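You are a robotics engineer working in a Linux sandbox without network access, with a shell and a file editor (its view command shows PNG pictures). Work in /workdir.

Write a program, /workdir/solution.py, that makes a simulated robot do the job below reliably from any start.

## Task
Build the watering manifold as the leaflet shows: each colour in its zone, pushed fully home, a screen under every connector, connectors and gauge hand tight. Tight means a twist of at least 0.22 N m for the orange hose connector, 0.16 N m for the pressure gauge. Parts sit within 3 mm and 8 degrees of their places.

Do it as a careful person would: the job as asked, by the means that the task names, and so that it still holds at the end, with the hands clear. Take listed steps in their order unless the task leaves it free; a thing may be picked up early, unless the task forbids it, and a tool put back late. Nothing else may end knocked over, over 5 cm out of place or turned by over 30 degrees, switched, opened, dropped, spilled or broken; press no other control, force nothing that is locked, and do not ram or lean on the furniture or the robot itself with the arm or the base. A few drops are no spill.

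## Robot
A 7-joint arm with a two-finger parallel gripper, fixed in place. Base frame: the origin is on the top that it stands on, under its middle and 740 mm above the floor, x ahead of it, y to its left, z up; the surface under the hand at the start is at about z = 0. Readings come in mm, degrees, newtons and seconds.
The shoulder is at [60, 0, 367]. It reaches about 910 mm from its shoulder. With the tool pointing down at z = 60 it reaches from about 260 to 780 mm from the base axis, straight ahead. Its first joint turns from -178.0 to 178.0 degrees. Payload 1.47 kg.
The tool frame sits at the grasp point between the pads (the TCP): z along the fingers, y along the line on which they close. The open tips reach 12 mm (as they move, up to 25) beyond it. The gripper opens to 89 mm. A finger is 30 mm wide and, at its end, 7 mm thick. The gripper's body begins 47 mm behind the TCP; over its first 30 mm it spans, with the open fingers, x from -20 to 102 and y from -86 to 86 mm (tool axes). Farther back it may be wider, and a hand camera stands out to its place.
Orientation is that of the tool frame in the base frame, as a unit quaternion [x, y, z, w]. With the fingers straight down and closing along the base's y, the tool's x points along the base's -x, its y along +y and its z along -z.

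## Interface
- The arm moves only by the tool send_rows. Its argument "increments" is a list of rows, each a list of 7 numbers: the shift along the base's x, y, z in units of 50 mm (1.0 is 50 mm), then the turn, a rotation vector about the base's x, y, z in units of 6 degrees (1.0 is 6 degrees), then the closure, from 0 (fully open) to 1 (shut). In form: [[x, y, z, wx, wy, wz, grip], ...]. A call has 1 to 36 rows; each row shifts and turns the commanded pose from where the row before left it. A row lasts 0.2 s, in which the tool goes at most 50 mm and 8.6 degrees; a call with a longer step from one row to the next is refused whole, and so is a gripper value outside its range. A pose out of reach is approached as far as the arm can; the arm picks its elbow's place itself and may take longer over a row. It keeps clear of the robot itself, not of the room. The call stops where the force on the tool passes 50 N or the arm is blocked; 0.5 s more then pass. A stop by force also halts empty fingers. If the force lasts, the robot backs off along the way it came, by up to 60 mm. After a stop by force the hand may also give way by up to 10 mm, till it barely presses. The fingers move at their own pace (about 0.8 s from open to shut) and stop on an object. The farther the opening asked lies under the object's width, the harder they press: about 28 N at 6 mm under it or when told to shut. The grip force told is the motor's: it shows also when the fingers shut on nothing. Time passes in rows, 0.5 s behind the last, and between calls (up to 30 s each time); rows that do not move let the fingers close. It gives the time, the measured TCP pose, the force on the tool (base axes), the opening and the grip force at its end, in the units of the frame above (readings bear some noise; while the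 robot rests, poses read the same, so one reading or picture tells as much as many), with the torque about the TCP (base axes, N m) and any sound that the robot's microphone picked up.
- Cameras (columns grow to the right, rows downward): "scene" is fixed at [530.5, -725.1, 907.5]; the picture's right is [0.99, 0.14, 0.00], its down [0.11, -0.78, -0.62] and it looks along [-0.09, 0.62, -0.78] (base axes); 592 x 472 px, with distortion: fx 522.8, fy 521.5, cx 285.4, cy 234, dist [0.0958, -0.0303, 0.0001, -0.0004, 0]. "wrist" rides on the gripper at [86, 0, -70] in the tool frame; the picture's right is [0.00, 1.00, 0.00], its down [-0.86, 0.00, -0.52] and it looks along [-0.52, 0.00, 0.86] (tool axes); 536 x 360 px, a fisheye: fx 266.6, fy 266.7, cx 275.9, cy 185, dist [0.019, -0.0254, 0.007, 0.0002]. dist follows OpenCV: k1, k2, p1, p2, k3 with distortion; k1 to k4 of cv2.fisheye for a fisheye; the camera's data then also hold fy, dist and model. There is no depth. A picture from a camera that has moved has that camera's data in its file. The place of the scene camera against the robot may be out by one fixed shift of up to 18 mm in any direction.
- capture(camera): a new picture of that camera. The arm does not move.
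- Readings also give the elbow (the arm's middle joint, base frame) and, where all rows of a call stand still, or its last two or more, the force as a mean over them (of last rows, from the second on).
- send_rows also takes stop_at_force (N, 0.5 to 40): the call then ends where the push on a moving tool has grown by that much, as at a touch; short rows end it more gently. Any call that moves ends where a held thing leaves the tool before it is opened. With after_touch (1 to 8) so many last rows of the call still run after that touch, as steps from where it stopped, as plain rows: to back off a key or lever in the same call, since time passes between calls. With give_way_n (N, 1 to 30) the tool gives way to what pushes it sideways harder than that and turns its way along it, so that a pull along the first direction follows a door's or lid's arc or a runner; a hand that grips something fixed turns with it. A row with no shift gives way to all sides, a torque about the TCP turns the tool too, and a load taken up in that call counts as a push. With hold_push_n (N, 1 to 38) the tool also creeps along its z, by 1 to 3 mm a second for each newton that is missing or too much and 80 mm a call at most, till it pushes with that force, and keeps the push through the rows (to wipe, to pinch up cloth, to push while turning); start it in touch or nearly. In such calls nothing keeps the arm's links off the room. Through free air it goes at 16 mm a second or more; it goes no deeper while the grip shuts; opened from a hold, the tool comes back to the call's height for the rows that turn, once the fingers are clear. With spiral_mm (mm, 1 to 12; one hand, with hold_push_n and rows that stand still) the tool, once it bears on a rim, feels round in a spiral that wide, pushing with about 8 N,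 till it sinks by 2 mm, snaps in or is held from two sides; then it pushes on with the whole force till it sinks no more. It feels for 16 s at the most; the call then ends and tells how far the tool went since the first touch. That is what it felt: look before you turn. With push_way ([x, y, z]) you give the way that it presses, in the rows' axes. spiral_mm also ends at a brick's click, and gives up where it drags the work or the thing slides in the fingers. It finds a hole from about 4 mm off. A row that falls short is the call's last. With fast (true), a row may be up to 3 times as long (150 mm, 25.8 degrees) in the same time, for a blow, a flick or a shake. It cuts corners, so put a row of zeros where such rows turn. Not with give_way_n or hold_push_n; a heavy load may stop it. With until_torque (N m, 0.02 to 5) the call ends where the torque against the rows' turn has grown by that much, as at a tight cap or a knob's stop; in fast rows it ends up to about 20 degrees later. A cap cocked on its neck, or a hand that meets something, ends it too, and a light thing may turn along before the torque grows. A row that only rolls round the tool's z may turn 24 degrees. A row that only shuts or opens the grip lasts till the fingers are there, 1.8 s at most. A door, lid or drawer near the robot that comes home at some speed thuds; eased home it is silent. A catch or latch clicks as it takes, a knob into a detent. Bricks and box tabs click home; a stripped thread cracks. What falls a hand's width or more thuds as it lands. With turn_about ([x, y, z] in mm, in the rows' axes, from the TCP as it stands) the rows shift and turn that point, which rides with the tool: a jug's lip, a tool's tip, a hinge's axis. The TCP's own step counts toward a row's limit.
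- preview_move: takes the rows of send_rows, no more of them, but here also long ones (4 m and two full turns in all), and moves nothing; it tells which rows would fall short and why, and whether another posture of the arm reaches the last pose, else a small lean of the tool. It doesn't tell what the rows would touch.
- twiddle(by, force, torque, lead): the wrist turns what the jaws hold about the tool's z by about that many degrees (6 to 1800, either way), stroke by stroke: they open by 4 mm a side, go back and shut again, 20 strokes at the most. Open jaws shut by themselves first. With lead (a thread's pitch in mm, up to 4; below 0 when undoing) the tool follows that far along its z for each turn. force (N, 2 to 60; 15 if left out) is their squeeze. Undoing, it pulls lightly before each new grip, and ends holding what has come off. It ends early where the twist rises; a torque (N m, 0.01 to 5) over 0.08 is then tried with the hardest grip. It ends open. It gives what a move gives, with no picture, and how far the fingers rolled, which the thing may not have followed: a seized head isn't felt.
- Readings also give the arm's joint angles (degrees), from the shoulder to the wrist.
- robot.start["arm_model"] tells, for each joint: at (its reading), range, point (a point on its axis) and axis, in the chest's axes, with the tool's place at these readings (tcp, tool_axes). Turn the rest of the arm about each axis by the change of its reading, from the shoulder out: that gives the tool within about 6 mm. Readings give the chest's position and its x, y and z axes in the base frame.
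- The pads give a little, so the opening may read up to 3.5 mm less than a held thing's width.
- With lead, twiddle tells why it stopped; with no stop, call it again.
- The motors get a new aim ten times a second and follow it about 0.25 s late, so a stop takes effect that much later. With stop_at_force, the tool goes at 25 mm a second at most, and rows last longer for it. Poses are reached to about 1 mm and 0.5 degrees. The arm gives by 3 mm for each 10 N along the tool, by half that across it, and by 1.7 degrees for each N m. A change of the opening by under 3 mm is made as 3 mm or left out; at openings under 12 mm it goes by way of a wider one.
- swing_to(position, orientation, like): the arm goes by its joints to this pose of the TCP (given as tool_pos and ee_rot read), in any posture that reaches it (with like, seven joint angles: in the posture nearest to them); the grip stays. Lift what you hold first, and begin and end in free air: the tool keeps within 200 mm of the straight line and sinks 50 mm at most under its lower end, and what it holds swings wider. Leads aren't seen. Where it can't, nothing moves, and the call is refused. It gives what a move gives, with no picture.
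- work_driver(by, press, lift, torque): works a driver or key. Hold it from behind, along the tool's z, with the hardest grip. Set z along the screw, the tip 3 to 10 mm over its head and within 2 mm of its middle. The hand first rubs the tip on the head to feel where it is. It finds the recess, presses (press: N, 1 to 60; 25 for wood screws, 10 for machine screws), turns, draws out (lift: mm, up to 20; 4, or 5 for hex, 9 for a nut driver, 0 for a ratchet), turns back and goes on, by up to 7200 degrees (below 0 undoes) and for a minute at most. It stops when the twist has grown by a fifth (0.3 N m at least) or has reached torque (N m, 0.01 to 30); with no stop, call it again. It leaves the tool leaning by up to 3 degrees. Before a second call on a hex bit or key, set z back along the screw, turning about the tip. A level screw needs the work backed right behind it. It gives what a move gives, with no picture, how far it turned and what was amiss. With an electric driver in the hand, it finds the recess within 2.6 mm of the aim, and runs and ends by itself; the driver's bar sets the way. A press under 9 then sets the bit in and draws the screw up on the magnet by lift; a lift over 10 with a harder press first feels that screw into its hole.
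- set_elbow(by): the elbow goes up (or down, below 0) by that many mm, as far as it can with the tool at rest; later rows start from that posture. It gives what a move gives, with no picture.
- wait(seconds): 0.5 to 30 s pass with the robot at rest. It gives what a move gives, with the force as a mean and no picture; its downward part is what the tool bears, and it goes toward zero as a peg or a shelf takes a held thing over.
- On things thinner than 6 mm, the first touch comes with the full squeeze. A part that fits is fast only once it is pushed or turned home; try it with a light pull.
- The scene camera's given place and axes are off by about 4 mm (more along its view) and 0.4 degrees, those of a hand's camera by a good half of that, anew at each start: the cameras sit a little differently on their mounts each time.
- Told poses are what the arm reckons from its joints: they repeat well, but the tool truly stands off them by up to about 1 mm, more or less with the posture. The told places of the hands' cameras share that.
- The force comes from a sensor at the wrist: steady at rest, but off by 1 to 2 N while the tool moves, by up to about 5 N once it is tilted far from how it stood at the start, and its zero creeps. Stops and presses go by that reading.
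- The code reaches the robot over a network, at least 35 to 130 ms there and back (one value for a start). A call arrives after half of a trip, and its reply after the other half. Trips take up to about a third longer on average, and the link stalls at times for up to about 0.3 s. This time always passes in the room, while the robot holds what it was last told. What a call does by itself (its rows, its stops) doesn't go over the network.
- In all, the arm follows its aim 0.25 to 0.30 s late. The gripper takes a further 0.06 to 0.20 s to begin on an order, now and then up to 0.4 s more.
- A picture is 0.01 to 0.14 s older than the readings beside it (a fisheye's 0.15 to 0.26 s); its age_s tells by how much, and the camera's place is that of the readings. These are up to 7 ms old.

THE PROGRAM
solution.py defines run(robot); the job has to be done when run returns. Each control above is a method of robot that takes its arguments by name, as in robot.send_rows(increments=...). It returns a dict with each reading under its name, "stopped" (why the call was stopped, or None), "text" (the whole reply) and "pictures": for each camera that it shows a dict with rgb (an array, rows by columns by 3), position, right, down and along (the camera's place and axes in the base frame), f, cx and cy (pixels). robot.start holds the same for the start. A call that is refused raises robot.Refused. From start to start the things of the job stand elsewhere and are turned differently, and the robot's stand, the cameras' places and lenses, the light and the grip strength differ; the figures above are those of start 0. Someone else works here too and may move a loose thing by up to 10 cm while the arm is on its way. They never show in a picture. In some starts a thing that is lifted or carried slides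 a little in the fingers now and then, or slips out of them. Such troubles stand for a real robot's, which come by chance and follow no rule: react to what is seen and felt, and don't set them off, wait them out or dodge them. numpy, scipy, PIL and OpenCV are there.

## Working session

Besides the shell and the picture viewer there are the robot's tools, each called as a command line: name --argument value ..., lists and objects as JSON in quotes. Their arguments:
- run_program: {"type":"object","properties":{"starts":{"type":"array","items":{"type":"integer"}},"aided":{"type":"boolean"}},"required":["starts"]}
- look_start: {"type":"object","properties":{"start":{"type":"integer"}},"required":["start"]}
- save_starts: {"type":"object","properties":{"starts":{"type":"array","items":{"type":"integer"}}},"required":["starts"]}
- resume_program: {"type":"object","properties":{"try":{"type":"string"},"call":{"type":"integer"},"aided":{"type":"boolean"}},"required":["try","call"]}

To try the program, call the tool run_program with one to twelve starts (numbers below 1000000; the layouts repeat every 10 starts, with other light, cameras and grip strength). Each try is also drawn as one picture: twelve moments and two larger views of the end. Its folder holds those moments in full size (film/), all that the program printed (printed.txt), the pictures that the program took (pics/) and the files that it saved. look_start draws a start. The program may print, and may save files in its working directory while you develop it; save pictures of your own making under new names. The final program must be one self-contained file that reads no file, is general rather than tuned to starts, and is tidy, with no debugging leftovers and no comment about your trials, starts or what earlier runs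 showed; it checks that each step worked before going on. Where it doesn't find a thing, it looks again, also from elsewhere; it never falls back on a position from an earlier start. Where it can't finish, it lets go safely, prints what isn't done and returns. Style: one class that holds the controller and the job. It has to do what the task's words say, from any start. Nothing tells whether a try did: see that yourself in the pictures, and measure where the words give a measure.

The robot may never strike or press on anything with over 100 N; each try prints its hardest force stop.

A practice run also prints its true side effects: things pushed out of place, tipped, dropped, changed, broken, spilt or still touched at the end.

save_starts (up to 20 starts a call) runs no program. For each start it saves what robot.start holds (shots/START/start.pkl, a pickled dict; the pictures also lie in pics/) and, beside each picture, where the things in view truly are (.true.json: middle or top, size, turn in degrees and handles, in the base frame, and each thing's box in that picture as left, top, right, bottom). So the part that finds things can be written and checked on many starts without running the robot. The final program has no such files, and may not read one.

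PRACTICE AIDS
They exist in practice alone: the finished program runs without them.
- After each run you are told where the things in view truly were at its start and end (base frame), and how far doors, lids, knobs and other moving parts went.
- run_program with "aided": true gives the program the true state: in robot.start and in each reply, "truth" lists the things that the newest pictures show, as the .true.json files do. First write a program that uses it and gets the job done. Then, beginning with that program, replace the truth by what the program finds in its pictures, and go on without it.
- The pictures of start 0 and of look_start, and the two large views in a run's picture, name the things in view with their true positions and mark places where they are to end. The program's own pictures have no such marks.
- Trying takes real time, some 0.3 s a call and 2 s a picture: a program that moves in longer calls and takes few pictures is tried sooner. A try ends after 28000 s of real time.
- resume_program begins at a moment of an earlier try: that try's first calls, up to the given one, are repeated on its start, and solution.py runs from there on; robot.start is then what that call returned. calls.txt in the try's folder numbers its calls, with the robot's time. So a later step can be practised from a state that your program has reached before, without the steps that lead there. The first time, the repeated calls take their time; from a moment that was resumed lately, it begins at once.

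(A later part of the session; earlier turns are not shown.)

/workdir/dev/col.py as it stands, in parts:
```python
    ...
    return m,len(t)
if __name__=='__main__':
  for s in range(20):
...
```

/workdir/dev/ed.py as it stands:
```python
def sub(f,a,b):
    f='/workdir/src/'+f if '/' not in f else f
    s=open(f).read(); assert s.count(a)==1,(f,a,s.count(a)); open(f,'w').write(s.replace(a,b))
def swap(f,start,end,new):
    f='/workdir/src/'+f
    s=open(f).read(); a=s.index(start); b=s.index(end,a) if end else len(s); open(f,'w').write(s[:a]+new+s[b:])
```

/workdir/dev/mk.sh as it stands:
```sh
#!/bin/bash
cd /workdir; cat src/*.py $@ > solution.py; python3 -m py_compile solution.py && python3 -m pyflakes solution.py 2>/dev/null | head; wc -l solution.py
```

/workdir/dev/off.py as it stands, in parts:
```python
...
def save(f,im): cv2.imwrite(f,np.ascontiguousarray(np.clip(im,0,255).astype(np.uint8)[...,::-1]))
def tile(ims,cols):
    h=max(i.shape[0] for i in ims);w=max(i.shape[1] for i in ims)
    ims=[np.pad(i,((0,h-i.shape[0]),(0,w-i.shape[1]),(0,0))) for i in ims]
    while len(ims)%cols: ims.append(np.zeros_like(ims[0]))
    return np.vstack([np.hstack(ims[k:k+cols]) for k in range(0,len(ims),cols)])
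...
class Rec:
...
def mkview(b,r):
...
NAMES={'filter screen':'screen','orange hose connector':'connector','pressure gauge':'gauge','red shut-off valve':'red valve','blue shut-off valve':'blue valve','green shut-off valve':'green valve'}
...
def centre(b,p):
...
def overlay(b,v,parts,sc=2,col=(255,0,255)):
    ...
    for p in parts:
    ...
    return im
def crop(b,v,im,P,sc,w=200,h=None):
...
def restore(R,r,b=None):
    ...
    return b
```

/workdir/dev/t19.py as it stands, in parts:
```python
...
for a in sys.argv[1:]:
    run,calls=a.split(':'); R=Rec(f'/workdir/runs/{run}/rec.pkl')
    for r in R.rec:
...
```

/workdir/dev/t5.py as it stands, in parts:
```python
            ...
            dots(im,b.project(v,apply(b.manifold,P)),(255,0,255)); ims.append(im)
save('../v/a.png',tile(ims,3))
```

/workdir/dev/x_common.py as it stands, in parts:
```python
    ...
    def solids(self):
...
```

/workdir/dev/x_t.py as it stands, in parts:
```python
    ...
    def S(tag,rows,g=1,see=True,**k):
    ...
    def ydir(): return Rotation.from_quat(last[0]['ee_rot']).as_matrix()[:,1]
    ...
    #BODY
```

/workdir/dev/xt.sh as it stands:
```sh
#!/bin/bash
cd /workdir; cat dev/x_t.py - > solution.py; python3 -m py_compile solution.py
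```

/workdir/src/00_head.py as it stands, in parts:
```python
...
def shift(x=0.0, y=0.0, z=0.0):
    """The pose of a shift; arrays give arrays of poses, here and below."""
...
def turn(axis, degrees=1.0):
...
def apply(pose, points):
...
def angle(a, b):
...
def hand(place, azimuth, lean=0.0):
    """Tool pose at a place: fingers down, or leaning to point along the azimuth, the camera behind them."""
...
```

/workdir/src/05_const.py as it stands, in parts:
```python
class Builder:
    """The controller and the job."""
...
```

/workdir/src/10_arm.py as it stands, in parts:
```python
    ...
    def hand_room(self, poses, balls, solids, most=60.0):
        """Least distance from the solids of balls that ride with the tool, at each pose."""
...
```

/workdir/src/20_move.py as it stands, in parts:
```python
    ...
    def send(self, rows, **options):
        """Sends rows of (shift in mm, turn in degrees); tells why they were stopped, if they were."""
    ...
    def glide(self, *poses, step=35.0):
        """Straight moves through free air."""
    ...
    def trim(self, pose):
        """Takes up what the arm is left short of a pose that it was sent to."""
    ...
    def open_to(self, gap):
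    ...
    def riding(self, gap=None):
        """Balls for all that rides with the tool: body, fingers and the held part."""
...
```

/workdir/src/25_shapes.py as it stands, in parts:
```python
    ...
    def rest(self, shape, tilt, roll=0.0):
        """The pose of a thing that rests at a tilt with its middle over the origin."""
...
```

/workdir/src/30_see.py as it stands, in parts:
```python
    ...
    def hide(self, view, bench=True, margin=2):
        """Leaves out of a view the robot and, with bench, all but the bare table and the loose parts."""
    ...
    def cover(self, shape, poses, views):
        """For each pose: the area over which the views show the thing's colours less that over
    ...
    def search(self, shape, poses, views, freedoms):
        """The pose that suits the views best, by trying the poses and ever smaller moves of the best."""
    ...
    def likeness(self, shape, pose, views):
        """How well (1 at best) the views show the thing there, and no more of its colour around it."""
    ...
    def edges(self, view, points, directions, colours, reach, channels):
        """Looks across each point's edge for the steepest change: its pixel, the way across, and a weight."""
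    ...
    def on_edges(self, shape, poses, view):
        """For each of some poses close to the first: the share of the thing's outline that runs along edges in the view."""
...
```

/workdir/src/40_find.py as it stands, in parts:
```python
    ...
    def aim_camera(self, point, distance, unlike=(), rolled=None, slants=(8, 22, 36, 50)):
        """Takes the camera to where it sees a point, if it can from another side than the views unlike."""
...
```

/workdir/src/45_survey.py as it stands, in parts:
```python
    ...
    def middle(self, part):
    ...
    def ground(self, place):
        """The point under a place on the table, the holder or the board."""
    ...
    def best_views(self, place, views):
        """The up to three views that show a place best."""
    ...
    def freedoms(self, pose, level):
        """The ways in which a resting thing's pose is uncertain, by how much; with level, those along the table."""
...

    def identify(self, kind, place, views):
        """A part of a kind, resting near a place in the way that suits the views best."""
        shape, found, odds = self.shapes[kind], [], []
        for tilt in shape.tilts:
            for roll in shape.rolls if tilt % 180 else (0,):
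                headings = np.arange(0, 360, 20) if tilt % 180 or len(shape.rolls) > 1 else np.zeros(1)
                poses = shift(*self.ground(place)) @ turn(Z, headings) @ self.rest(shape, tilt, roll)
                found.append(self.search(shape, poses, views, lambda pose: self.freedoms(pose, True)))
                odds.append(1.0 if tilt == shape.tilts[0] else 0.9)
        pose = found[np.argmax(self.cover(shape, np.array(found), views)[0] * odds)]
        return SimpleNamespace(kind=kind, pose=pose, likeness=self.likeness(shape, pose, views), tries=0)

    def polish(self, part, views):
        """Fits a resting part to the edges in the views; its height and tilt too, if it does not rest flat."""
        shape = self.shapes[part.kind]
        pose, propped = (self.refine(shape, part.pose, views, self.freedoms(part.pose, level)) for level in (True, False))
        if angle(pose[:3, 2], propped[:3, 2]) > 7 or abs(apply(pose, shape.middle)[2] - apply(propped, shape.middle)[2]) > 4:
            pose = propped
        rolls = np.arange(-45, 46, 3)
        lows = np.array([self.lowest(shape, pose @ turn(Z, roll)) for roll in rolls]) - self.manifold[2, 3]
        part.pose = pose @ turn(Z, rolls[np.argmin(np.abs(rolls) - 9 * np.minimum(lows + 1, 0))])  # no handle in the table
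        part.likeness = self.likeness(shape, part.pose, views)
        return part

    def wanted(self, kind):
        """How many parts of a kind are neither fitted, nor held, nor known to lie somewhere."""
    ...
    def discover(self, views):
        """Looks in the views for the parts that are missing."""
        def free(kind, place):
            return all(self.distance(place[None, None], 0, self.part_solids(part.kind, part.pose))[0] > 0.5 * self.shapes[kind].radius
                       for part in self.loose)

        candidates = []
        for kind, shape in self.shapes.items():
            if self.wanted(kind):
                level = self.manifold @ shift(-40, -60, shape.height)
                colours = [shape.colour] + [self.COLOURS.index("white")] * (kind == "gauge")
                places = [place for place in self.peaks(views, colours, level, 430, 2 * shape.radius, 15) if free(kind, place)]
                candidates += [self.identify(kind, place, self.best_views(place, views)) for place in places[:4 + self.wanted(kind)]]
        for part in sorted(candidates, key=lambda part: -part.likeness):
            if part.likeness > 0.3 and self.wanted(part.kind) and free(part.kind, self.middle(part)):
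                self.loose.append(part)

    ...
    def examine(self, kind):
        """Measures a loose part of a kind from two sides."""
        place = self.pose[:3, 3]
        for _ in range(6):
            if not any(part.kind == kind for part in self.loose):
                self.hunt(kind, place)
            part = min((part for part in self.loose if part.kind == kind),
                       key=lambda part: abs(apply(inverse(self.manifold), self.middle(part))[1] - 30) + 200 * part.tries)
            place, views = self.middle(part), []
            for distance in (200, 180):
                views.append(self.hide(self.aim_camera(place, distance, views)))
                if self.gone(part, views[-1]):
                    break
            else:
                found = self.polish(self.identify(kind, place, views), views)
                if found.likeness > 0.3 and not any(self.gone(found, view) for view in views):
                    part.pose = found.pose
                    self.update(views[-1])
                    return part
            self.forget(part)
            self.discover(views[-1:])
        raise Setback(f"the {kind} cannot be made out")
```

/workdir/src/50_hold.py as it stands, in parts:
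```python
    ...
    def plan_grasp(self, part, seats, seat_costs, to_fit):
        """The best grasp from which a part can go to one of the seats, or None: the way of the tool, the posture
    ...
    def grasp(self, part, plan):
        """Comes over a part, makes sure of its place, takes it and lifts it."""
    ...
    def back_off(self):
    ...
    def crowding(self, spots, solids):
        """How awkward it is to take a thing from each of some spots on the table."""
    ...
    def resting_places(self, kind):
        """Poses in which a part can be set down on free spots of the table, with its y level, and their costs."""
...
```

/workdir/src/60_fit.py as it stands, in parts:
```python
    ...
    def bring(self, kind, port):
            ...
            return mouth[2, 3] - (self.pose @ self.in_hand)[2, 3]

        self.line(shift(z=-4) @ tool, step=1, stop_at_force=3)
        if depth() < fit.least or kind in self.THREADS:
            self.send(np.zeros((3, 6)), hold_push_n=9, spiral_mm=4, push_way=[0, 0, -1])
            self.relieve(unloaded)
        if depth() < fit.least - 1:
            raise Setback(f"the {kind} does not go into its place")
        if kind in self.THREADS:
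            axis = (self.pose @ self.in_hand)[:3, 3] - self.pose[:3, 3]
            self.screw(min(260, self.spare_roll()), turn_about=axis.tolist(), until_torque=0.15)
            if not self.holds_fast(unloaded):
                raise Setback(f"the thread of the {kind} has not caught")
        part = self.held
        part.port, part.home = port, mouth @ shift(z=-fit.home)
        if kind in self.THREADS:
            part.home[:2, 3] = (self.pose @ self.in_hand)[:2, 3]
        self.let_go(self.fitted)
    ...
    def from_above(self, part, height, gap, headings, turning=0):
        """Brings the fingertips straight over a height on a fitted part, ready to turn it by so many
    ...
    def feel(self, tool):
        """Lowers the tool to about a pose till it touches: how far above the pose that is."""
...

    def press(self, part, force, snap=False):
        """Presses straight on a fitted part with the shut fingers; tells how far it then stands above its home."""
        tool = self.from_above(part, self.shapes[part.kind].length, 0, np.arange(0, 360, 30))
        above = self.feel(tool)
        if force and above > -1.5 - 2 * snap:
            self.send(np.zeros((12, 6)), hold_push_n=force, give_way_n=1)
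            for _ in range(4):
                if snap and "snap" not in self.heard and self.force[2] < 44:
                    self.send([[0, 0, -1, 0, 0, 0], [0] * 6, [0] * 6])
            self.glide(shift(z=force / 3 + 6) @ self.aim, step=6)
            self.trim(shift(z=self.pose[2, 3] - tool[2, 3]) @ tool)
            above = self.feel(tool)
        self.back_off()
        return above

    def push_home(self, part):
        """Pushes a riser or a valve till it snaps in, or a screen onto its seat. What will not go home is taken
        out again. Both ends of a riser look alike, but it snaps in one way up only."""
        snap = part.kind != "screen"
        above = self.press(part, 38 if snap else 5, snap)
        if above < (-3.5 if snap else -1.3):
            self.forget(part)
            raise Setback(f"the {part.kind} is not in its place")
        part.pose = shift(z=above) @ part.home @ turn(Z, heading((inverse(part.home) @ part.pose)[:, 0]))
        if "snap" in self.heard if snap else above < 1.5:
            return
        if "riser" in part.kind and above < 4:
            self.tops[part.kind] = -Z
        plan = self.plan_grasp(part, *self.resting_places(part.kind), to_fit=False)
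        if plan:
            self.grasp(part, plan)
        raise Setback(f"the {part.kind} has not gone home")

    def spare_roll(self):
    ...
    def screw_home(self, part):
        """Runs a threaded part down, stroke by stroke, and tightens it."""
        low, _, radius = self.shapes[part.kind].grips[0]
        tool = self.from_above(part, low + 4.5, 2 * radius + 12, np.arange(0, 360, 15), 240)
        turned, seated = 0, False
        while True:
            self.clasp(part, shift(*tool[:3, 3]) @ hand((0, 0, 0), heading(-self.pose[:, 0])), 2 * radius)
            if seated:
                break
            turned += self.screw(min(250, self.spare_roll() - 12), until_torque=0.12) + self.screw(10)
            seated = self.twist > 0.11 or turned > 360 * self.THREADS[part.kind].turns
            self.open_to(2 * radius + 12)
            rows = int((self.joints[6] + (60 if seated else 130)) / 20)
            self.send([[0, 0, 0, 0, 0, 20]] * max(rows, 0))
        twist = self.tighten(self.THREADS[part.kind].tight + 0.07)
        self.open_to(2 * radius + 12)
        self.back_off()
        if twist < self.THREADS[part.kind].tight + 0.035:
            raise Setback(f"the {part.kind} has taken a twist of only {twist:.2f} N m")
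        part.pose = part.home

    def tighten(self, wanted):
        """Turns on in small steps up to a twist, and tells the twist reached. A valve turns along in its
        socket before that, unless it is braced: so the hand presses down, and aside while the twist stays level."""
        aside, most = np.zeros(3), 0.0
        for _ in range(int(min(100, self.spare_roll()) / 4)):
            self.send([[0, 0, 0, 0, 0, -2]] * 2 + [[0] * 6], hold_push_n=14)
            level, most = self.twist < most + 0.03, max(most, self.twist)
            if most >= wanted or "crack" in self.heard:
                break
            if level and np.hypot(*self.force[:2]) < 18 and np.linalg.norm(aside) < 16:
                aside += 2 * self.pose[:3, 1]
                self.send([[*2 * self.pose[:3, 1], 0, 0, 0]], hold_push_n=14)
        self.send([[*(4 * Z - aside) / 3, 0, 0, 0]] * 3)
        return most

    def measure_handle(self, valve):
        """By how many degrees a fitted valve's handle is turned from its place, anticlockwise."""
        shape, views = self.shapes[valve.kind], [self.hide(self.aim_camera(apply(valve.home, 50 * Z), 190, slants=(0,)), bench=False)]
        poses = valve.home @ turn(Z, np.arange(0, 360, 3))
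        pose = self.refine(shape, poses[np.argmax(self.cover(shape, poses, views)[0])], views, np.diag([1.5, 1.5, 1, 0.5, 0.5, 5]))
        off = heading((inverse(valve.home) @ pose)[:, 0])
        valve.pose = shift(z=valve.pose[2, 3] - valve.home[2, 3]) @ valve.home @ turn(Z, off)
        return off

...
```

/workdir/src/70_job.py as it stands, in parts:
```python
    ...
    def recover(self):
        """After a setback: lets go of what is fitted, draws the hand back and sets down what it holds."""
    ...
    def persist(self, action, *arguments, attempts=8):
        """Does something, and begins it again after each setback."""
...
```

resume_program --try "039_start5" --call 742 --aided true

```text
start 5: the program ran to its end; ended at 1293 s after 40 calls; force stops 0; side effects: none; picture: runs/043_start5/film.png
truly, at the start (base frame, mm): filter screen middle [420.0, 328.0, 7.0], turned 71.0 degrees; filter screen middle [794.0, -49.0, 7.0], turned 132.0 degrees; filter screen middle [785.0, 204.0, 7.0], turned 14.0 degrees; white riser middle [755.0, 52.0, 11.0], turned -154.0 degrees; red shut-off valve middle [506.0, -10.0, 17.0], turned 115.0 degrees; orange hose connector middle [718.0, 164.0, 18.0], turned -27.0 degrees; grey riser middle [644.0, 361.0, 11.0], turned 28.0 degrees; blue shut-off valve middle [413.0, -24.0, 14.0], turned 168.0 degrees; orange hose connector middle [687.0, 277.0, 18.0], turned 130.0 degrees; purple riser middle [523.0, 284.0, 11.0], turned -124.0 degrees; green shut-off valve middle [251.0, -21.0, 14.0], turned -60.0 degrees; orange hose connector middle [336.0, 139.0, 18.0], turned -102.0 degrees; pressure gauge middle [339.0, 332.0, 20.0], turned 106.0 degrees; plywood screen holder middle [510.0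, 183.0, 11.0], turned 180.0 degrees
truly, at the end (base frame, mm): filter screen middle [470.0, 63.0, 182.0], turned 55.0 degrees; filter screen middle [550.0, 64.0, 168.0], turned -3.0 degrees; white riser middle [630.0, 63.0, 82.0], turned 105.0 degrees; red shut-off valve middle [635.0, 58.0, 128.0], turned 50.0 degrees; orange hose connector middle [718.0, 164.0, 18.0], turned -27.0 degrees; grey riser middle [550.0, 63.0, 89.0], turned 84.0 degrees; blue shut-off valve middle [556.0, 60.0, 141.0], turned 63.0 degrees; orange hose connector middle [687.0, 277.0, 18.0], turned 130.0 degrees; purple riser middle [470.0, 63.0, 96.0], turned 84.0 degrees; green shut-off valve middle [477.0, 62.0, 155.0], turned 78.0 degrees; orange hose connector middle [630.0, 60.0, 171.0], turned 40.0 degrees; pressure gauge middle [390.0, 63.0, 81.0], turned -144.0 degrees; plywood screen holder middle [510.0, 183.0, 11.0], turned 180.0 degrees; manifold leaflet middle [529.0, -170.0, 131.0], turned 180.0 degrees; yellow tube middle [855.0, 98.0, 3.0]; yellow stem plug middle [855.0, -9.0, 5.0], turned 0.0 degrees
a z 178.9 F [0.9, 0.6, 4.0] Tz 0.2 j7 -7.0   rel 5 c 76/1/170 r 105/0/82 v 81/1/128
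t0 z 178.8 F [-0.1, 1.9, 4.4] Tz 0.17 j7 -3.6   rel 6 c 72/1/170 r 105/0/82 v 78/1/127
t1 z 178.7 F [0.3, 3.6, 4.2] Tz 0.18 j7 0.0   rel 6 c 68/1/170 r 105/0/82 v 74/1/127
t2 z 178.6 F [-0.3, 4.4, 4.5] Tz 0.17 j7 3.3   rel 6 c 64/1/170 r 105/0/82 v 70/1/127
t3 z 178.6 F [0.8, 6.0, 3.8] Tz 0.19 j7 6.7   rel 6 c 61/1/170 r 105/0/82 v 67/1/127
t4 z 178.7 F [0.7, 5.8, 3.8] Tz 0.16 j7 10.4   rel 6 c 57/1/170 r 105/0/82 v 63/1/127
t5 z 178.9 F [0.7, 7.6, 4.0] Tz 0.2 j7 14.0   rel 7 c 54/2/170 r 105/0/82 v 61/2/127
t6 z 178.8 F [0.7, 8.7, 3.9] Tz 0.19 j7 17.1   rel 7 c 51/2/170 r 105/0/82 v 58/2/127
t7 z 178.9 F [0.6, 10.3, 3.8] Tz 0.18 j7 20.8   rel 8 c 48/2/170 r 105/0/82 v 56/2/127
t8 z 179.2 F [1.6, 11.0, 4.7] Tz 0.18 j7 24.2   rel 8 c 45/3/171 r 105/0/82 v 53/3/128
t9 z 179.2 F [1.0, 12.4, 5.1] Tz 0.29 j7 27.9   rel 9 c 43/3/171 r 105/0/82 v 52/3/128
t10 z 179.2 F [0.8, 14.4, 5.3] Tz 0.31 j7 31.2   rel 9 c 42/3/171 r 105/0/82 v 51/3/128
t11 z 179.2 F [2.1, 16.4, 4.6] Tz 0.32 j7 35.0   rel 11 c 39/3/171 r 105/0/82 v 50/3/128
open z 179.2 F [-0.4, -0.3, 0.6] Tz 0.0 j7 35.1   rel 10 c 40/2/171 r 105/0/82 v 50/2/128
```

```bash
cd /workdir; cat > /tmp/e.txt <<'E'
    r=S('a',[O]*2); p0=np.array(r['tool_pos']); tot=np.zeros(3); n=0
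    for k in range(22):
        y=ydir()*1.5*(np.hypot(*r['contact_force'][:2])<20); tot+=y
        r=S('t%d'%k,[(y[0],y[1],0,0)]+[(0,0,0,-1.5)]*2+[O],see=k%2==0 or r['torque'][2]>.22)
        n+=r['torque'][2]>.29
        if n>1: break
    S('back',[(-tot[0]/4,-tot[1]/4,0,0)]*4+[O]*2)
    print(p0,last[0]['tool_pos'],tot)
    S('open',[O]*3,g=.5)
E
dev/xt.sh < /tmp/e.txt
```

```text
(no output)
```

resume_program --try "039_start2" --call 799 --aided true

```text
start 2: the program ran to its end; ended at 1377 s after 22 calls; force stops 1, the hardest at 85 N; side effects: none; picture: runs/044_start2/film.png
truly, at the start (base frame, mm): filter screen middle [570.0, 243.0, 7.0], turned 10.0 degrees; filter screen middle [363.0, 126.0, 7.0], turned -149.0 degrees; filter screen middle [407.0, -24.0, 7.0], turned -169.0 degrees; white riser middle [711.0, 258.0, 11.0], turned -162.0 degrees; red shut-off valve middle [218.0, 172.0, 14.0], turned 81.0 degrees; orange hose connector middle [460.0, -5.0, 18.0], turned -70.0 degrees; grey riser middle [587.0, 323.0, 11.0], turned -55.0 degrees; blue shut-off valve middle [346.0, -20.0, 14.0], turned 1.0 degrees; orange hose connector middle [675.0, 72.0, 18.0], turned 149.0 degrees; purple riser middle [618.0, -6.0, 11.0], turned 94.0 degrees; green shut-off valve middle [294.0, 366.0, 14.0], turned 180.0 degrees; orange hose connector middle [459.0, 296.0, 18.0], turned 144.0 degrees; pressure gauge middle [317.0, 270.0, 20.0], turned 60.0 degrees; plywood screen holder middle [460.0, 183.0, 11.0], turned 180.0 degrees; manifold leaflet middle [460.0, -166.0, 131.0], turned -180.0 degrees
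truly, at the end (base frame, mm): filter screen middle [421.0, 64.0, 182.0], turned -10.0 degrees; filter screen middle [499.0, 64.0, 168.0], turned -156.0 degrees; white riser middle [580.0, 63.0, 82.0], turned 115.0 degrees; red shut-off valve middle [587.0, 62.0, 128.0], turned 89.0 degrees; orange hose connector middle [710.0, 98.0, 13.0], turned -23.0 degrees; grey riser middle [500.0, 63.0, 89.0], turned 97.0 degrees; blue shut-off valve middle [507.0, 62.0, 141.0], turned 78.0 degrees; orange hose connector middle [581.0, 62.0, 171.0], turned -170.0 degrees; purple riser middle [420.0, 63.0, 96.0], turned 34.0 degrees; green shut-off valve middle [424.0, 57.0, 155.0], turned 31.0 degrees; orange hose connector middle [459.0, 296.0, 18.0], turned 144.0 degrees; pressure gauge middle [340.0, 63.0, 81.0], turned 140.0 degrees; plywood screen holder middle [460.0, 183.0, 11.0], turned 180.0 degrees; manifold leaflet middle [460.0, -166.0, 131.0], turned 180.0 degrees; yellow tube middle [805.0, 98.0, 3.0]; yellow stem plug middle [805.0, -9.0, 5.0], turned 0.0 degrees
a z 178.6 F [0.0, -1.7, 0.4] Tz -0.02 j7 -48.2   rel 253 c -144/1/170 r 115/0/82 v 109/1/127
t0 z 178.6 F [-2.5, 0.5, 0.9] Tz 0.17 j7 -45.8   rel 253 c -146/1/170 r 115/0/82 v 107/1/127
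t1 z 178.4 F [-4.1, 1.7, 1.4] Tz 0.16 j7 -43.2   
t2 z 178.6 F [-6.4, 2.8, 2.8] Tz 0.16 j7 -40.7   rel 253 c -151/0/170 r 115/0/82 v 102/0/127
t3 z 178.7 F [-6.3, 2.5, 2.4] Tz 0.17 j7 -37.9   
t4 z 178.8 F [-9.1, 3.6, 3.5] Tz 0.19 j7 -35.5   rel 254 c -157/2/170 r 115/0/82 v 97/2/127
t5 z 178.8 F [-10.4, 4.2, 4.2] Tz 0.19 j7 -32.9   
t6 z 178.9 F [-11.1, 6.0, 4.2] Tz 0.18 j7 -30.3   rel 255 c -162/2/171 r 115/0/82 v 93/2/127
t7 z 178.9 F [-12.5, 6.7, 4.6] Tz 0.26 j7 -27.7   
t8 z 178.9 F [-14.5, 7.1, 5.5] Tz 0.32 j7 -25.0   rel 258 c -167/3/171 r 115/0/82 v 91/3/127
t9 z 178.8 F [-16.8, 9.3, 6.6] Tz 0.34 j7 -22.4   rel 258 c -168/3/171 r 115/0/82 v 90/3/127
back z 178.7 F [1.8, 0.1, 0.1] Tz 0.05 j7 -20.0   rel 259 c -170/1/171 r 115/0/82 v 89/1/128
[577.6  62.1 178.6] [578.4, 61.0, 178.7] [ 10.51095198 -10.47573467  -0.26452589]
open z 178.7 F [-0.8, -1.2, 0.0] Tz 0.01 j7 -19.7   rel 259 c -170/1/171 r 115/0/82 v 89/1/128
```

```bash
cd /workdir/dev; python3 - <<'E'
from ed import *
swap('60_fit.py','    def tighten','    def measure_handle','''    def tighten(self, wanted):
        """Turns on in small steps till a twist holds, and tells the twist reached. A valve would turn along on
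        its riser before that, so the hand pushes it aside till it binds, and afterwards sets it upright again."""
        aside, last, held = np.zeros(3), np.inf, 0.0
        for _ in range(int(min(100, self.spare_roll()) / 3)):
            step = 1.5 * self.pose[:3, 1] * (last < wanted and np.hypot(*self.force[:2]) < 20 and np.linalg.norm(aside) < 22)
            aside += step
            self.send([[*step, 0, 0, 0], [0, 0, 0, 0, 0, -1.5], [0, 0, 0, 0, 0, -1.5], [0] * 6])
            held, last = max(held, min(last, self.twist) * np.isfinite(last)), self.twist
            if held >= wanted or "crack" in self.heard:
                break
        self.send([[*-aside / 4, 0, 0, 0.5]] * 4)
        self.aim = self.pose.copy()
        return held

''')
sub('60_fit.py','.tight + 0.07)','.tight + 0.08)')
sub('60_fit.py','''        if kind in self.THREADS:
            part.home[:2, 3]''','''        if kind == "gauge":
            part.home[:2, 3]''')
swap('60_fit.py','    def press(','    def push_home','''    def press(self, part, force, snap=False):
        """Presses straight on a fitted part with the shut fingers, ever harder up to a force or till it snaps in.
        Tells how far it then stands above its home."""
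        tool = self.from_above(part, self.shapes[part.kind].length, 0, np.arange(0, 360, 30))
        above = self.feel(tool)
        if force and above > -1.5 - 2 * snap:
            for push in np.linspace(min(force, 8), force, force // 4):
                snapped = snap and "snap" in self.heard
                self.send(np.zeros((4, 6)), hold_push_n=float(push), give_way_n=1)
                if snapped:
                    break
            for _ in range(5):
                if snap and "snap" not in self.heard and self.force[2] < 44:
                    self.send([[0, 0, -1, 0, 0, 0], [0] * 6, [0] * 6])
            self.glide(shift(z=self.force[2] / 2.3 + 6) @ self.aim, step=6)
            self.trim(shift(z=self.pose[2, 3] - tool[2, 3]) @ tool)
            above = self.feel(tool)
        self.back_off()
        return above

''')
E
cat > x_drop.py <<'E'

def build(self):
    self.persist(self.survey)
    rnd = np.random.default_rng(int(self.pose[0, 3] * 10) + 1)
    kinds = ['connector', 'screen', 'gauge', 'connector', 'red valve', 'screen', 'white riser', 'connector', 'green valve', 'gauge', 'screen', 'grey riser', 'connector', 'blue valve'] * 2
    def one(kind):
        part = self.examine(kind)
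        plan = self.plan_grasp(part, *self.resting_places(kind), to_fit=False)
        if not plan: part.tries += 1; return
        self.grasp(part, plan)
        spots = apply(self.manifold, np.c_[rnd.uniform(-220, 150, 6), rnd.uniform(-280, -60, 6), np.zeros(6)])
        spot = spots[np.argmin(self.crowding(spots, self.solids()))]
        tools = hand(spot + [0, 0, rnd.uniform(80, 130)], np.arange(0, 360, 30), rnd.uniform(10, 55))
        self.go(tools[:, None], np.where(self.hand_room(tools, self.riding(), self.solids()) > 10, 0, np.inf))
        self.held = None; self.open_to(self.gap + 20); self.glide(shift(z=60) @ self.aim)
        others = [p for p in self.loose if p.kind == kind]
        for p in others: p.tries += 3
        for _ in range(2):
            if self.wanted(kind): self.discover([self.hide(self.aim_camera(spot, 300))])
        if self.wanted(kind): print('lost', kind); return
        self.examine(kind).tries += 2
        for p in others: p.tries -= 3
    for kind in kinds:
        try: self.recover(); one(kind)
        except Setback as e: print(e)
Builder.build = build
E
cd ..; dev/mk.sh dev/x_drop.py dev/x_log.py
```

```text
1627 solution.py
```

run_program --starts '[2,4,1]' --aided true

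```text
start 2: the program ran to its end; ended at 950 s after 719 calls; force stops 0; side effects: none; picture: runs/045_start2/film.png
truly, at the start (base frame, mm): filter screen middle [570.0, 243.0, 7.0], turned 10.0 degrees; filter screen middle [363.0, 126.0, 7.0], turned -149.0 degrees; filter screen middle [407.0, -24.0, 7.0], turned -169.0 degrees; white riser middle [711.0, 258.0, 11.0], turned -162.0 degrees; red shut-off valve middle [218.0, 172.0, 14.0], turned 81.0 degrees; orange hose connector middle [460.0, -5.0, 18.0], turned -70.0 degrees; grey riser middle [587.0, 323.0, 11.0], turned -55.0 degrees; blue shut-off valve middle [346.0, -20.0, 14.0], turned 1.0 degrees; orange hose connector middle [675.0, 72.0, 18.0], turned 149.0 degrees; purple riser middle [618.0, -6.0, 11.0], turned 94.0 degrees; green shut-off valve middle [294.0, 366.0, 14.0], turned 180.0 degrees; orange hose connector middle [459.0, 296.0, 18.0], turned 144.0 degrees; pressure gauge middle [317.0, 270.0, 20.0], turned 60.0 degrees; plywood screen holder middle [460.0, 183.0, 11.0], turned 180.0 degrees; manifold leaflet middle [460.0, -166.0, 131.0], turned -180.0 degrees
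truly, at the end (base frame, mm): 
283 lost connector
345 the gauge has been moved
389 the fingers shut to 0 mm on the grey riser, not to 27 mm
408 the fingers shut to 0 mm on the connector, not to 16 mm
409 stopped in row 3: the held thing left the tool; the commanded pose is now the measured one
491 the gauge has been moved
507 the fingers shut to 0 mm on the connector, not to 16 mm
508 stopped in row 3: the held thing left the tool; the commanded pose is now the measured one
554 the fingers met something on their way to the white riser
569 the fingers shut to 20 mm on the connector, not to 16 mm
643 lost gauge
718 the fingers shut to 0 mm on the connector, not to 16 mm
719 stopped in row 3: the held thing left the tool; the commanded pose is now the measured one
calls 719 clock 950.3 cpu 104

start 4: the program ran to its end; ended at 1160 s after 875 calls; force stops 0; side effects: mf screen0 on the floor; picture: runs/045_start4/film.png
truly, at the start (base frame, mm): filter screen middle [40.0, -429.0, 9.0], turned 151.0 degrees; filter screen middle [322.0, -190.0, 9.0], turned -19.0 degrees; filter screen middle [320.0, -256.0, 9.0], turned -162.0 degrees; white riser middle [100.0, -345.0, 13.0], turned 85.0 degrees; red shut-off valve middle [38.0, -700.0, 16.0], turned 171.0 degrees; orange hose connector middle [374.0, -455.0, 20.0], turned 136.0 degrees; grey riser middle [374.0, -335.0, 13.0], turned -35.0 degrees; blue shut-off valve middle [45.0, -513.0, 16.0], turned 52.0 degrees; orange hose connector middle [80.0, -280.0, 20.0], turned 82.0 degrees; purple riser middle [149.0, -219.0, 13.0], turned 158.0 degrees; green shut-off valve middle [197.0, -705.0, 16.0], turned 6.0 degrees; orange hose connector middle [86.0, -607.0, 20.0], turned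 38.0 degrees; pressure gauge middle [271.0, -712.0, 22.0], turned -93.0 degrees; plywood screen holder middle [167.0, -490.0, 13.0], turned -90.0 degrees
truly, at the end (base frame, mm): 
225 lost screen
255 lost white riser
424 the fingers met something on their way to the connector
452 lost blue valve
470 the fingers shut to 20 mm on the connector, not to 16 mm
503 lost screen
673 lost green valve
729 lost screen
829 the grey riser cannot be made out
calls 875 clock 1159.7 cpu 124

start 1: the program ran to its end; ended at 1161 s after 871 calls; force stops 0; side effects: mf riser0 on the floor; picture: runs/045_start1/film.png
truly, at the start (base frame, mm): filter screen middle [387.0, 176.0, 9.0], turned -10.0 degrees; filter screen middle [298.0, 70.0, 9.0], turned 89.0 degrees; filter screen middle [448.0, 141.0, 9.0], turned 110.0 degrees; white riser middle [556.0, 33.0, 13.0], turned 35.0 degrees; red shut-off valve middle [648.0, -52.0, 16.0], turned 133.0 degrees; orange hose connector middle [296.0, -174.0, 20.0], turned -7.0 degrees; grey riser middle [395.0, 86.0, 13.0], turned 110.0 degrees; blue shut-off valve middle [726.0, -116.0, 16.0], turned -19.0 degrees; orange hose connector middle [226.0, -105.0, 20.0], turned -82.0 degrees; purple riser middle [340.0, -14.0, 13.0], turned 14.0 degrees; green shut-off valve middle [707.0, -273.0, 16.0], turned -47.0 degrees; orange hose connector middle [388.0, -226.0, 20.0], turned 88.0 degrees; pressure gauge middle [489.0, -349.0, 22.0], turned 63.0 degrees; yellow stem plug middle [356.0, 222.0, 7.0], turned 135.0 degrees; white stem plug middle [353.0, 282.0, 7.0], turned 135.0 degrees; white tube middle [263.0, 192.0, 4.0]
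truly, at the end (base frame, mm): 
259 lost white riser
441 the fingers met something on their way to the connector
491 the fingers shut to 20 mm on the connector, not to 16 mm
648 lost screen
719 the white riser is nowhere to be seen
870 the fingers shut to 0 mm on the connector, not to 16 mm
871 stopped in row 4: the held thing left the tool; the commanded pose is now the measured one
calls 871 clock 1160.6 cpu 129
```

```bash
cd /workdir; for s in 2 4 1; do echo "== $s"; grep -E "truetilt|!!|lean|None|gap [0-9.]+$" runs/045_start$s/log.txt | sed -E 's/ +/ /g; s/ -> / /' | awk '{ $2=""; print }' | python3 -c "
import sys,re
prev=''
for l in sys.stdin:
    l=l.rstrip()
    m=re.search(r'tilt (\d+) err \[(.*)\] truetilt (\d+)',l)
    if m:
        e=max(abs(float(x)) for x in m[2].split()); t,tt=int(m[1]),int(m[3]); d=abs(t-tt)
        if 'riser' in l: d=min(d,abs(180-t-tt))
        if e>1.6 or d>4: print(l[:110])
    elif 'lean' in l: prev=l
    elif '!!' in l: print('    ',l[:60],'|',prev[:40])
    elif 'None' in l: print('   ',l)
"; done
```

```text
== 2
70  connector M[-283.7 -64.8 20. ] tilt 0 err [-6.8 1.1 5.6] truetilt 110 yaw 126.0
160  connector M[-169.2 -135.9 20. ] tilt 0 err [ 2.7 -6.8 5.6] truetilt 110 yaw -22.0
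     283  !! lost connector | 264  lean 0 b0 s21 w16+16 room 11.1 q [ 
     345  !! the gauge has been moved | 338  lean 7 b45 s22 w49+16 room 11.8 q [
     389  !! the fingers shut to 0 mm on the grey riser, not to 2 | 381  lean 10 b89 s15 w26+16 room 5.7 q [
397  connector M[-206.7 -406.9 20.1] tilt 0 err [1.1 7.2 5.6] truetilt 110 yaw -6.0
     408  !! the fingers shut to 0 mm on the connector, not to 16 | 397  lean 29 b29 s26 w16+16 room 19.8 q 
     409  !! stopped in row 3: the held thing left the tool; the  | 397  lean 29 b29 s26 w16+16 room 19.8 q 
415  connector M[-219.4 -405.6 20.1] tilt 0 err [5.8 6.9 5.6] truetilt 110 yaw 0.0
440  connector M[-289.1 -219.2 20. ] tilt 0 err [-2.5 5.5 5.6] truetilt 110 yaw -147.0
     491  !! the gauge has been moved | 484  lean 10 b45 s22 w49+16 room 10.1 q 
497  connector M[-336.5 -216.4 20. ] tilt 0 err [5. 4.7 5.6] truetilt 110 yaw -28.0
     507  !! the fingers shut to 0 mm on the connector, not to 16 | 497  lean 30 b30 s26 w16+16 room 19.8 q 
     508  !! stopped in row 3: the held thing left the tool; the  | 497  lean 30 b30 s26 w16+16 room 19.8 q 
     554  !! the fingers met something on their way to the white  | 547  lean 0 b89 s7 w26+10 room 2.1 q [ 2
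561  connector M[-338.7 -214.3 20.1] tilt 0 err [1.2 7.7 5.6] truetilt 110 yaw -7.0
     569  !! the fingers shut to 20 mm on the connector, not to 1 | 561  lean 29 b30 s22 w16+16 room 16.2 q 
577  green valve M[ 70.3 -86.8 23.6] tilt 98 err [-0.8 0. -1.8] truetilt 99 yaw 56.0
     643  !! lost gauge | 622  lean 7 b45 s22 w49+16 room 15.1 q [
     718  !! the fingers shut to 0 mm on the connector, not to 16 | 707  lean 45 b45 s30 w16+16 room 20.2 q 
     719  !! stopped in row 3: the held thing left the tool; the  | 707  lean 45 b45 s30 w16+16 room 20.2 q 
== 4
72  connector M[ -64.3 -168. 20.1] tilt 0 err [-4.4 -3.8 2.1] truetilt 92 yaw 89.0
107  gauge M[222.3 -16. 21.3] tilt 0 err [ 0.7 -0.2 -1.7] truetilt 0 yaw -93.0
132  gauge M[-126.5 -285.6 21.3] tilt 180 err [-0.1 0.4 -1.7] truetilt 180 yaw 87.0
162  connector M[-205.2 -304.9 20.1] tilt 0 err [ 6.6 -5.9 4.1] truetilt 110 yaw 80.0
     225  !! lost screen | 204  lean 0 b0 s8 w24+15 room 10.1 q [-9
     255  !! lost white riser | 234  lean 10 b89 s46 w26+16 room 5.7 q [
     424  !! the fingers met something on their way to the connec | 418  lean 0 b0 s21 w16+16 room 15.8 q [-
     452  !! lost blue valve | 431  lean 0 b90 s30 w38+16 room 17.6 q [
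     470  !! the fingers shut to 20 mm on the connector, not to 1 | 459  lean 0 b0 s21 w16+16 room 21.4 q [ 
     503  !! lost screen | 482  lean 14 b165 s9 w13+16 room 5.4 q [
    549  None
    647  None
     673  !! lost green valve | 653  lean 0 b90 s36 w38+16 room 9.1 q [-
     729  !! lost screen | 708  lean 8 b59 s19 w24+15 room 4.1 q [-
     829  !! the grey riser cannot be made out | 735  lean 10 b89 s45 w26+16 room 5.7 q [
    845  None
== 1
70  connector M[-129.2 -161.2 20.1] tilt 0 err [-6. 3.6 5.2] truetilt 110 yaw -114.0
163  connector M[ 148.9 -206.6 16.5] tilt 90 err [0.6 2. 1.7] truetilt 110 yaw -115.0
201  screen M[-223.5 79.8 9.1] tilt 0 err [0.6 1.8 0.3] truetilt 0 yaw 110.0
     259  !! lost white riser | 239  lean 0 b89 s7 w26+10 room 4.9 q [ 8
328  green valve M[-29.5 -80.6 19.5] tilt 88 err [ 0.5 2.2 -1.3] truetilt 75 yaw 19.0
433  connector M[-127.6 -161.7 20.1] tilt 0 err [-5.2 3.2 5.2] truetilt 110 yaw -118.0
     441  !! the fingers met something on their way to the connec | 433  lean 15 b15 s22 w16+16 room 7.2 q [
     491  !! the fingers shut to 20 mm on the connector, not to 1 | 481  lean 15 b15 s23 w16+16 room 6.7 q [
     648  !! lost screen | 627  lean 14 b165 s9 w13+16 room 5.4 q [
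     719  !! the white riser is nowhere to be seen | 627  lean 14 b165 s9 w13+16 room 5.4 q [
    726  None
     870  !! the fingers shut to 0 mm on the connector, not to 16 | 859  lean 2 b0 s21 w16+16 room 9.5 q [ -
     871  !! stopped in row 4: the held thing left the tool; the  | 859  lean 2 b0 s21 w16+16 room 9.5 q [ -
```

```bash
cd /workdir/dev; cat > t31.py <<'E'
from off import *
import re
# collect all examine cases: (run, kind, the two last looks)
def cases(runs):
    for run in runs:
        R=Rec(f'/workdir/runs/{run}/rec.pkl'); calls=[r['call'] for r in R.rec]
        for l in open(f'/workdir/runs/{run}/log.txt'):
            m=re.match(r' *(\d+) +[\d.]+ +-> ([a-z ]+) M\[(.*?)\] tilt (\d+) err \[(.*)\] truetilt (\d+)',l)
            if m:
                i=calls.index(int(m[1])); rs=R.rec[i-1:i+1]; b=restore(R,rs[1]); kind=m[2]
                c=apply(b.manifold,np.array(m[3].split(),float)); T=min((t for t in rs[1]['truth'] if NAMES.get(t['name'],t['name'])==kind),key=lambda t:np.linalg.norm(t['centre']-c))
                p=min((p for p in b.loose if p.kind==kind),key=lambda p:np.linalg.norm(b.middle(p)-c))
                yield run,int(m[1]),b,kind,b.middle(p),[b.hide(mkview(b,r)) for r in rs],T
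if __name__=='__main__':
    ims=[]
    for run,call,b,kind,place,views,T in cases(['045_start2','045_start1']):
        if kind=='connector' and T['tilt']>50 and len(ims)<18:
            sh=b.shapes[kind]; tilts=sh.tilts; P=[]
            for t in (0,111):
                sh.tilts=(t,); p=b.identify(kind,place,views); c=b.cover(sh,p.pose[None],views); l0=p.likeness; b.polish(p,views); P.append(p)
                print(call,t,'cover %.0f/%.0f like %.2f -> %.2f'%(c[0][0],c[1][0],l0,p.likeness),'edges',[round(float(b.on_edges(sh,p.pose[None],v)[0]),2) for v in views],centre(b,p)-T['centre'],end=' | ')
            print(); sh.tilts=tilts
            for v in views: ims.append(crop(b,v,overlay(b,v,P[1:],3),place,3,240))
    save('../v/a.png',tile(ims,6))
E
export OMP_NUM_THREADS=1 OPENBLAS_NUM_THREADS=1; python3 t31.py
```

```text
70 0 cover 867/937 like 0.76 -> 0.75 edges [0.35, 0.31] [-6.53  1.34  5.61] | 70 111 cover 737/748 like 0.90 -> 0.89 edges [0.69, 0.75] [-0.47  0.14 -0.33] | 
160 0 cover 791/906 like 0.63 -> 0.62 edges [0.3, 0.22] [ 4.63 -5.38  5.61] | 160 111 cover 813/825 like 0.91 -> 0.90 edges [0.74, 0.7] [-0.07  1.06 -0.41] | 
397 0 cover 800/933 like 0.62 -> 0.60 edges [0.24, 0.17] [1.1  7.15 5.61] | 397 111 cover 770/780 like 0.90 -> 0.89 edges [0.67, 0.77] [-0.48  0.35 -0.39] | 
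415 0 cover 772/933 like 0.60 -> 0.60 edges [0.26, 0.31] [-0.7   7.39  5.61] | 415 111 cover 799/805 like 0.91 -> 0.88 edges [0.76, 0.7] [-0.   -0.19 -0.41] | 
440 0 cover 742/915 like 0.58 -> 0.48 edges [0.19, 0.18] [-5.05  4.45  5.61] | 440 111 cover 805/817 like 0.90 -> 0.89 edges [0.67, 0.74] [-0.53  0.52 -0.52] | 
497 0 cover 765/931 like 0.59 -> 0.57 edges [0.23, 0.26] [3.58 6.54 5.61] | 497 111 cover 810/818 like 0.91 -> 0.90 edges [0.71, 0.77] [-0.76  0.45 -0.33] | 
561 0 cover 792/930 like 0.62 -> 0.60 edges [0.24, 0.16] [1.18 7.58 5.61] | 561 111 cover 775/782 like 0.91 -> 0.89 edges [0.71, 0.76] [-0.94  0.31 -0.49] | 
70 0 cover 807/936 like 0.62 -> 0.53 edges [0.29, 0.14] [-5.7   3.79  5.2 ] | 70 111 cover 869/882 like 0.91 -> 0.91 edges [0.66, 0.72] [-0.03  0.68 -0.61] | 
163 0 cover 771/920 like 0.61 -> 0.50 edges [0.29, 0.25] [7.53 3.47 5.2 ] | 163 111 cover 858/877 like 0.90 -> 0.89 edges [0.63, 0.77] [ 1.55  1.68 -0.84] | 
```

View /workdir/v/a.png

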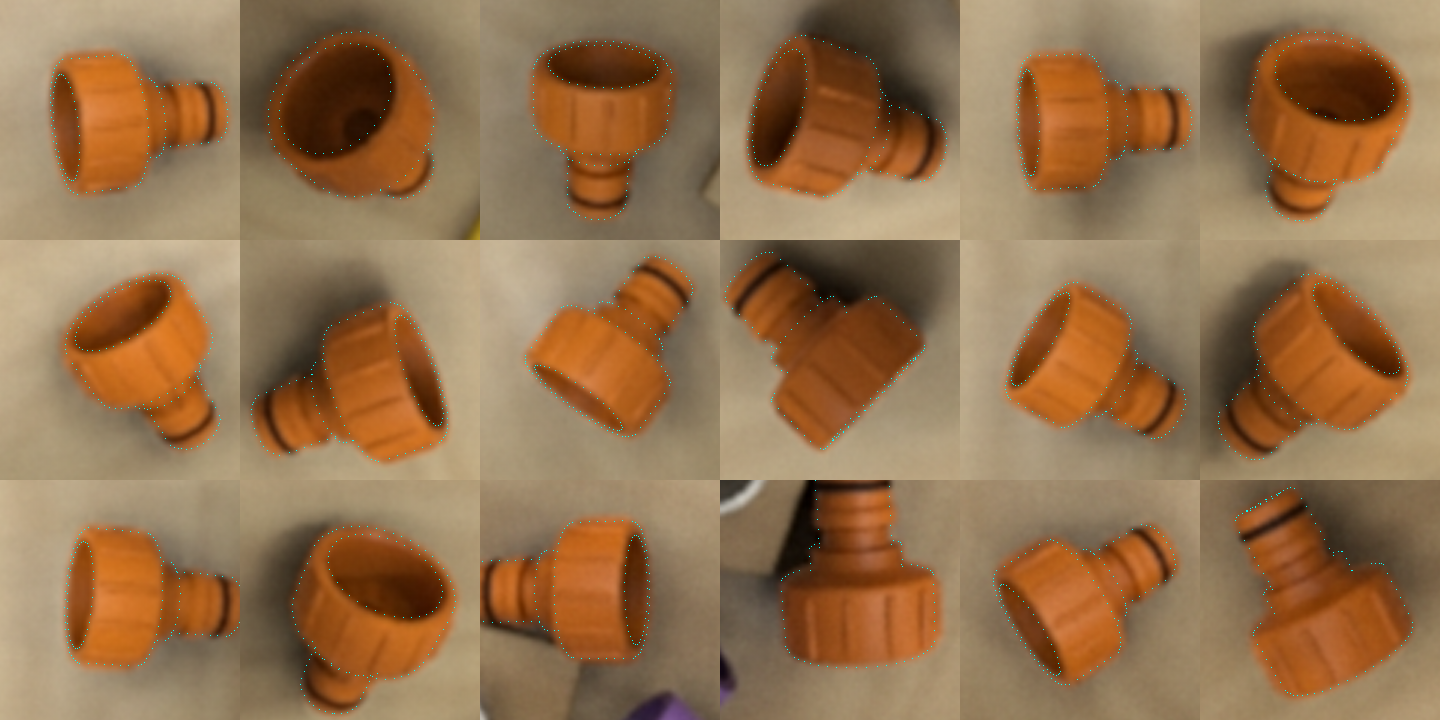

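```bash
cd /workdir/dev; python3 - <<'E'
from ed import *
swap('45_survey.py','    def identify','    def polish','''    def guesses(self, kind, place, views):
        """Parts of a kind near a place, one for each way to rest, set where they suit the views best."""
        shape = self.shapes[kind]
        for tilt in shape.tilts:
            for roll in shape.rolls if tilt % 180 else (0,):
                headings = np.arange(0, 360, 20) if tilt % 180 or len(shape.rolls) > 1 else np.zeros(1)
                poses = shift(*self.ground(place)) @ turn(Z, headings) @ self.rest(shape, tilt, roll)
                pose = self.search(shape, poses, views, lambda pose: self.freedoms(pose, True))
                yield SimpleNamespace(kind=kind, pose=pose, likeness=self.likeness(shape, pose, views), tries=0)

    def identify(self, kind, place, views):
        """The part of a kind near a place that suits the views best, in its colours and its edges."""
        parts = sorted(self.guesses(kind, place, views), key=lambda part: -part.likeness)
        parts = [self.polish(part, views) for part in parts[:4]]
        return max(parts, key=lambda part: part.likeness + np.mean([self.on_edges(self.shapes[kind], part.pose[None], view) for view in views]))

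''')
sub('45_survey.py','''candidates += [self.identify(kind, place, self.best_views(place, views)) for place in places[:4 + self.wanted(kind)]]''','''for place in places[:4 + self.wanted(kind)]:
                    candidates += self.guesses(kind, place, self.best_views(place, views))''')
sub('45_survey.py','found = self.polish(self.identify(kind, place, views), views)','found = self.identify(kind, place, views)')
E
cat > t32.py <<'E'
from t31 import *
ims=[];n=0;t0=time.time()
for run,call,b,kind,place,views,T in cases(sys.argv[1:]):
    p=b.identify(kind,place,views); e=centre(b,p)-T['centre']; t=angle(p.pose[:3,2],Z); d=abs(t-T['tilt']); n+=1
    if 'riser' in kind: d=min(d,abs(180-t-T['tilt']))
    ed=np.mean([b.on_edges(b.shapes[kind],p.pose[None],v) for v in views])
    if np.abs(e).max()>1.8 or d>4 or p.likeness<.55 or ed<.35:
        print(run,call,kind,'like %.2f edges %.2f tilt %d/%d'%(p.likeness,ed,t,T['tilt']),e)
        if len(ims)<24:
          for v in views: im=crop(b,v,overlay(b,v,[p],2),place,2,240); cv2.putText(im,str(call),(3,14),0,.5,(255,255,0),1); ims.append(im)
print(n,time.time()-t0); save('../v/a.png',tile(ims,6))
E
export OMP_NUM_THREADS=1 OPENBLAS_NUM_THREADS=1; python3 t32.py 045_start2 045_start4 045_start1
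```

```text
045_start2 229 screen like 0.48 edges 0.66 tilt 59/60 [-0.31  0.04  0.04]
045_start2 375 screen like 0.53 edges 0.81 tilt 60/60 [-0.1   0.58  0.05]
045_start2 484 gauge like 0.39 edges 0.79 tilt 51/51 [-0.94  0.37  0.67]
045_start2 517 screen like 0.54 edges 0.81 tilt 61/60 [-0.21 -0.07  0.13]
045_start4 101 screen like 0.42 edges 0.65 tilt 60/60 [ 0.03 -0.39 -1.45]
045_start4 162 connector like 0.90 edges 0.68 tilt 109/110 [ 0.22 -0.02 -1.88]
045_start1 328 green valve like 0.79 edges 0.59 tilt 80/75 [ 0.15  0.64 -2.14]
045_start1 764 gauge like 0.36 edges 0.68 tilt 180/176 [ 1.21  0.65 -1.6 ]
83 98.77591562271118
```

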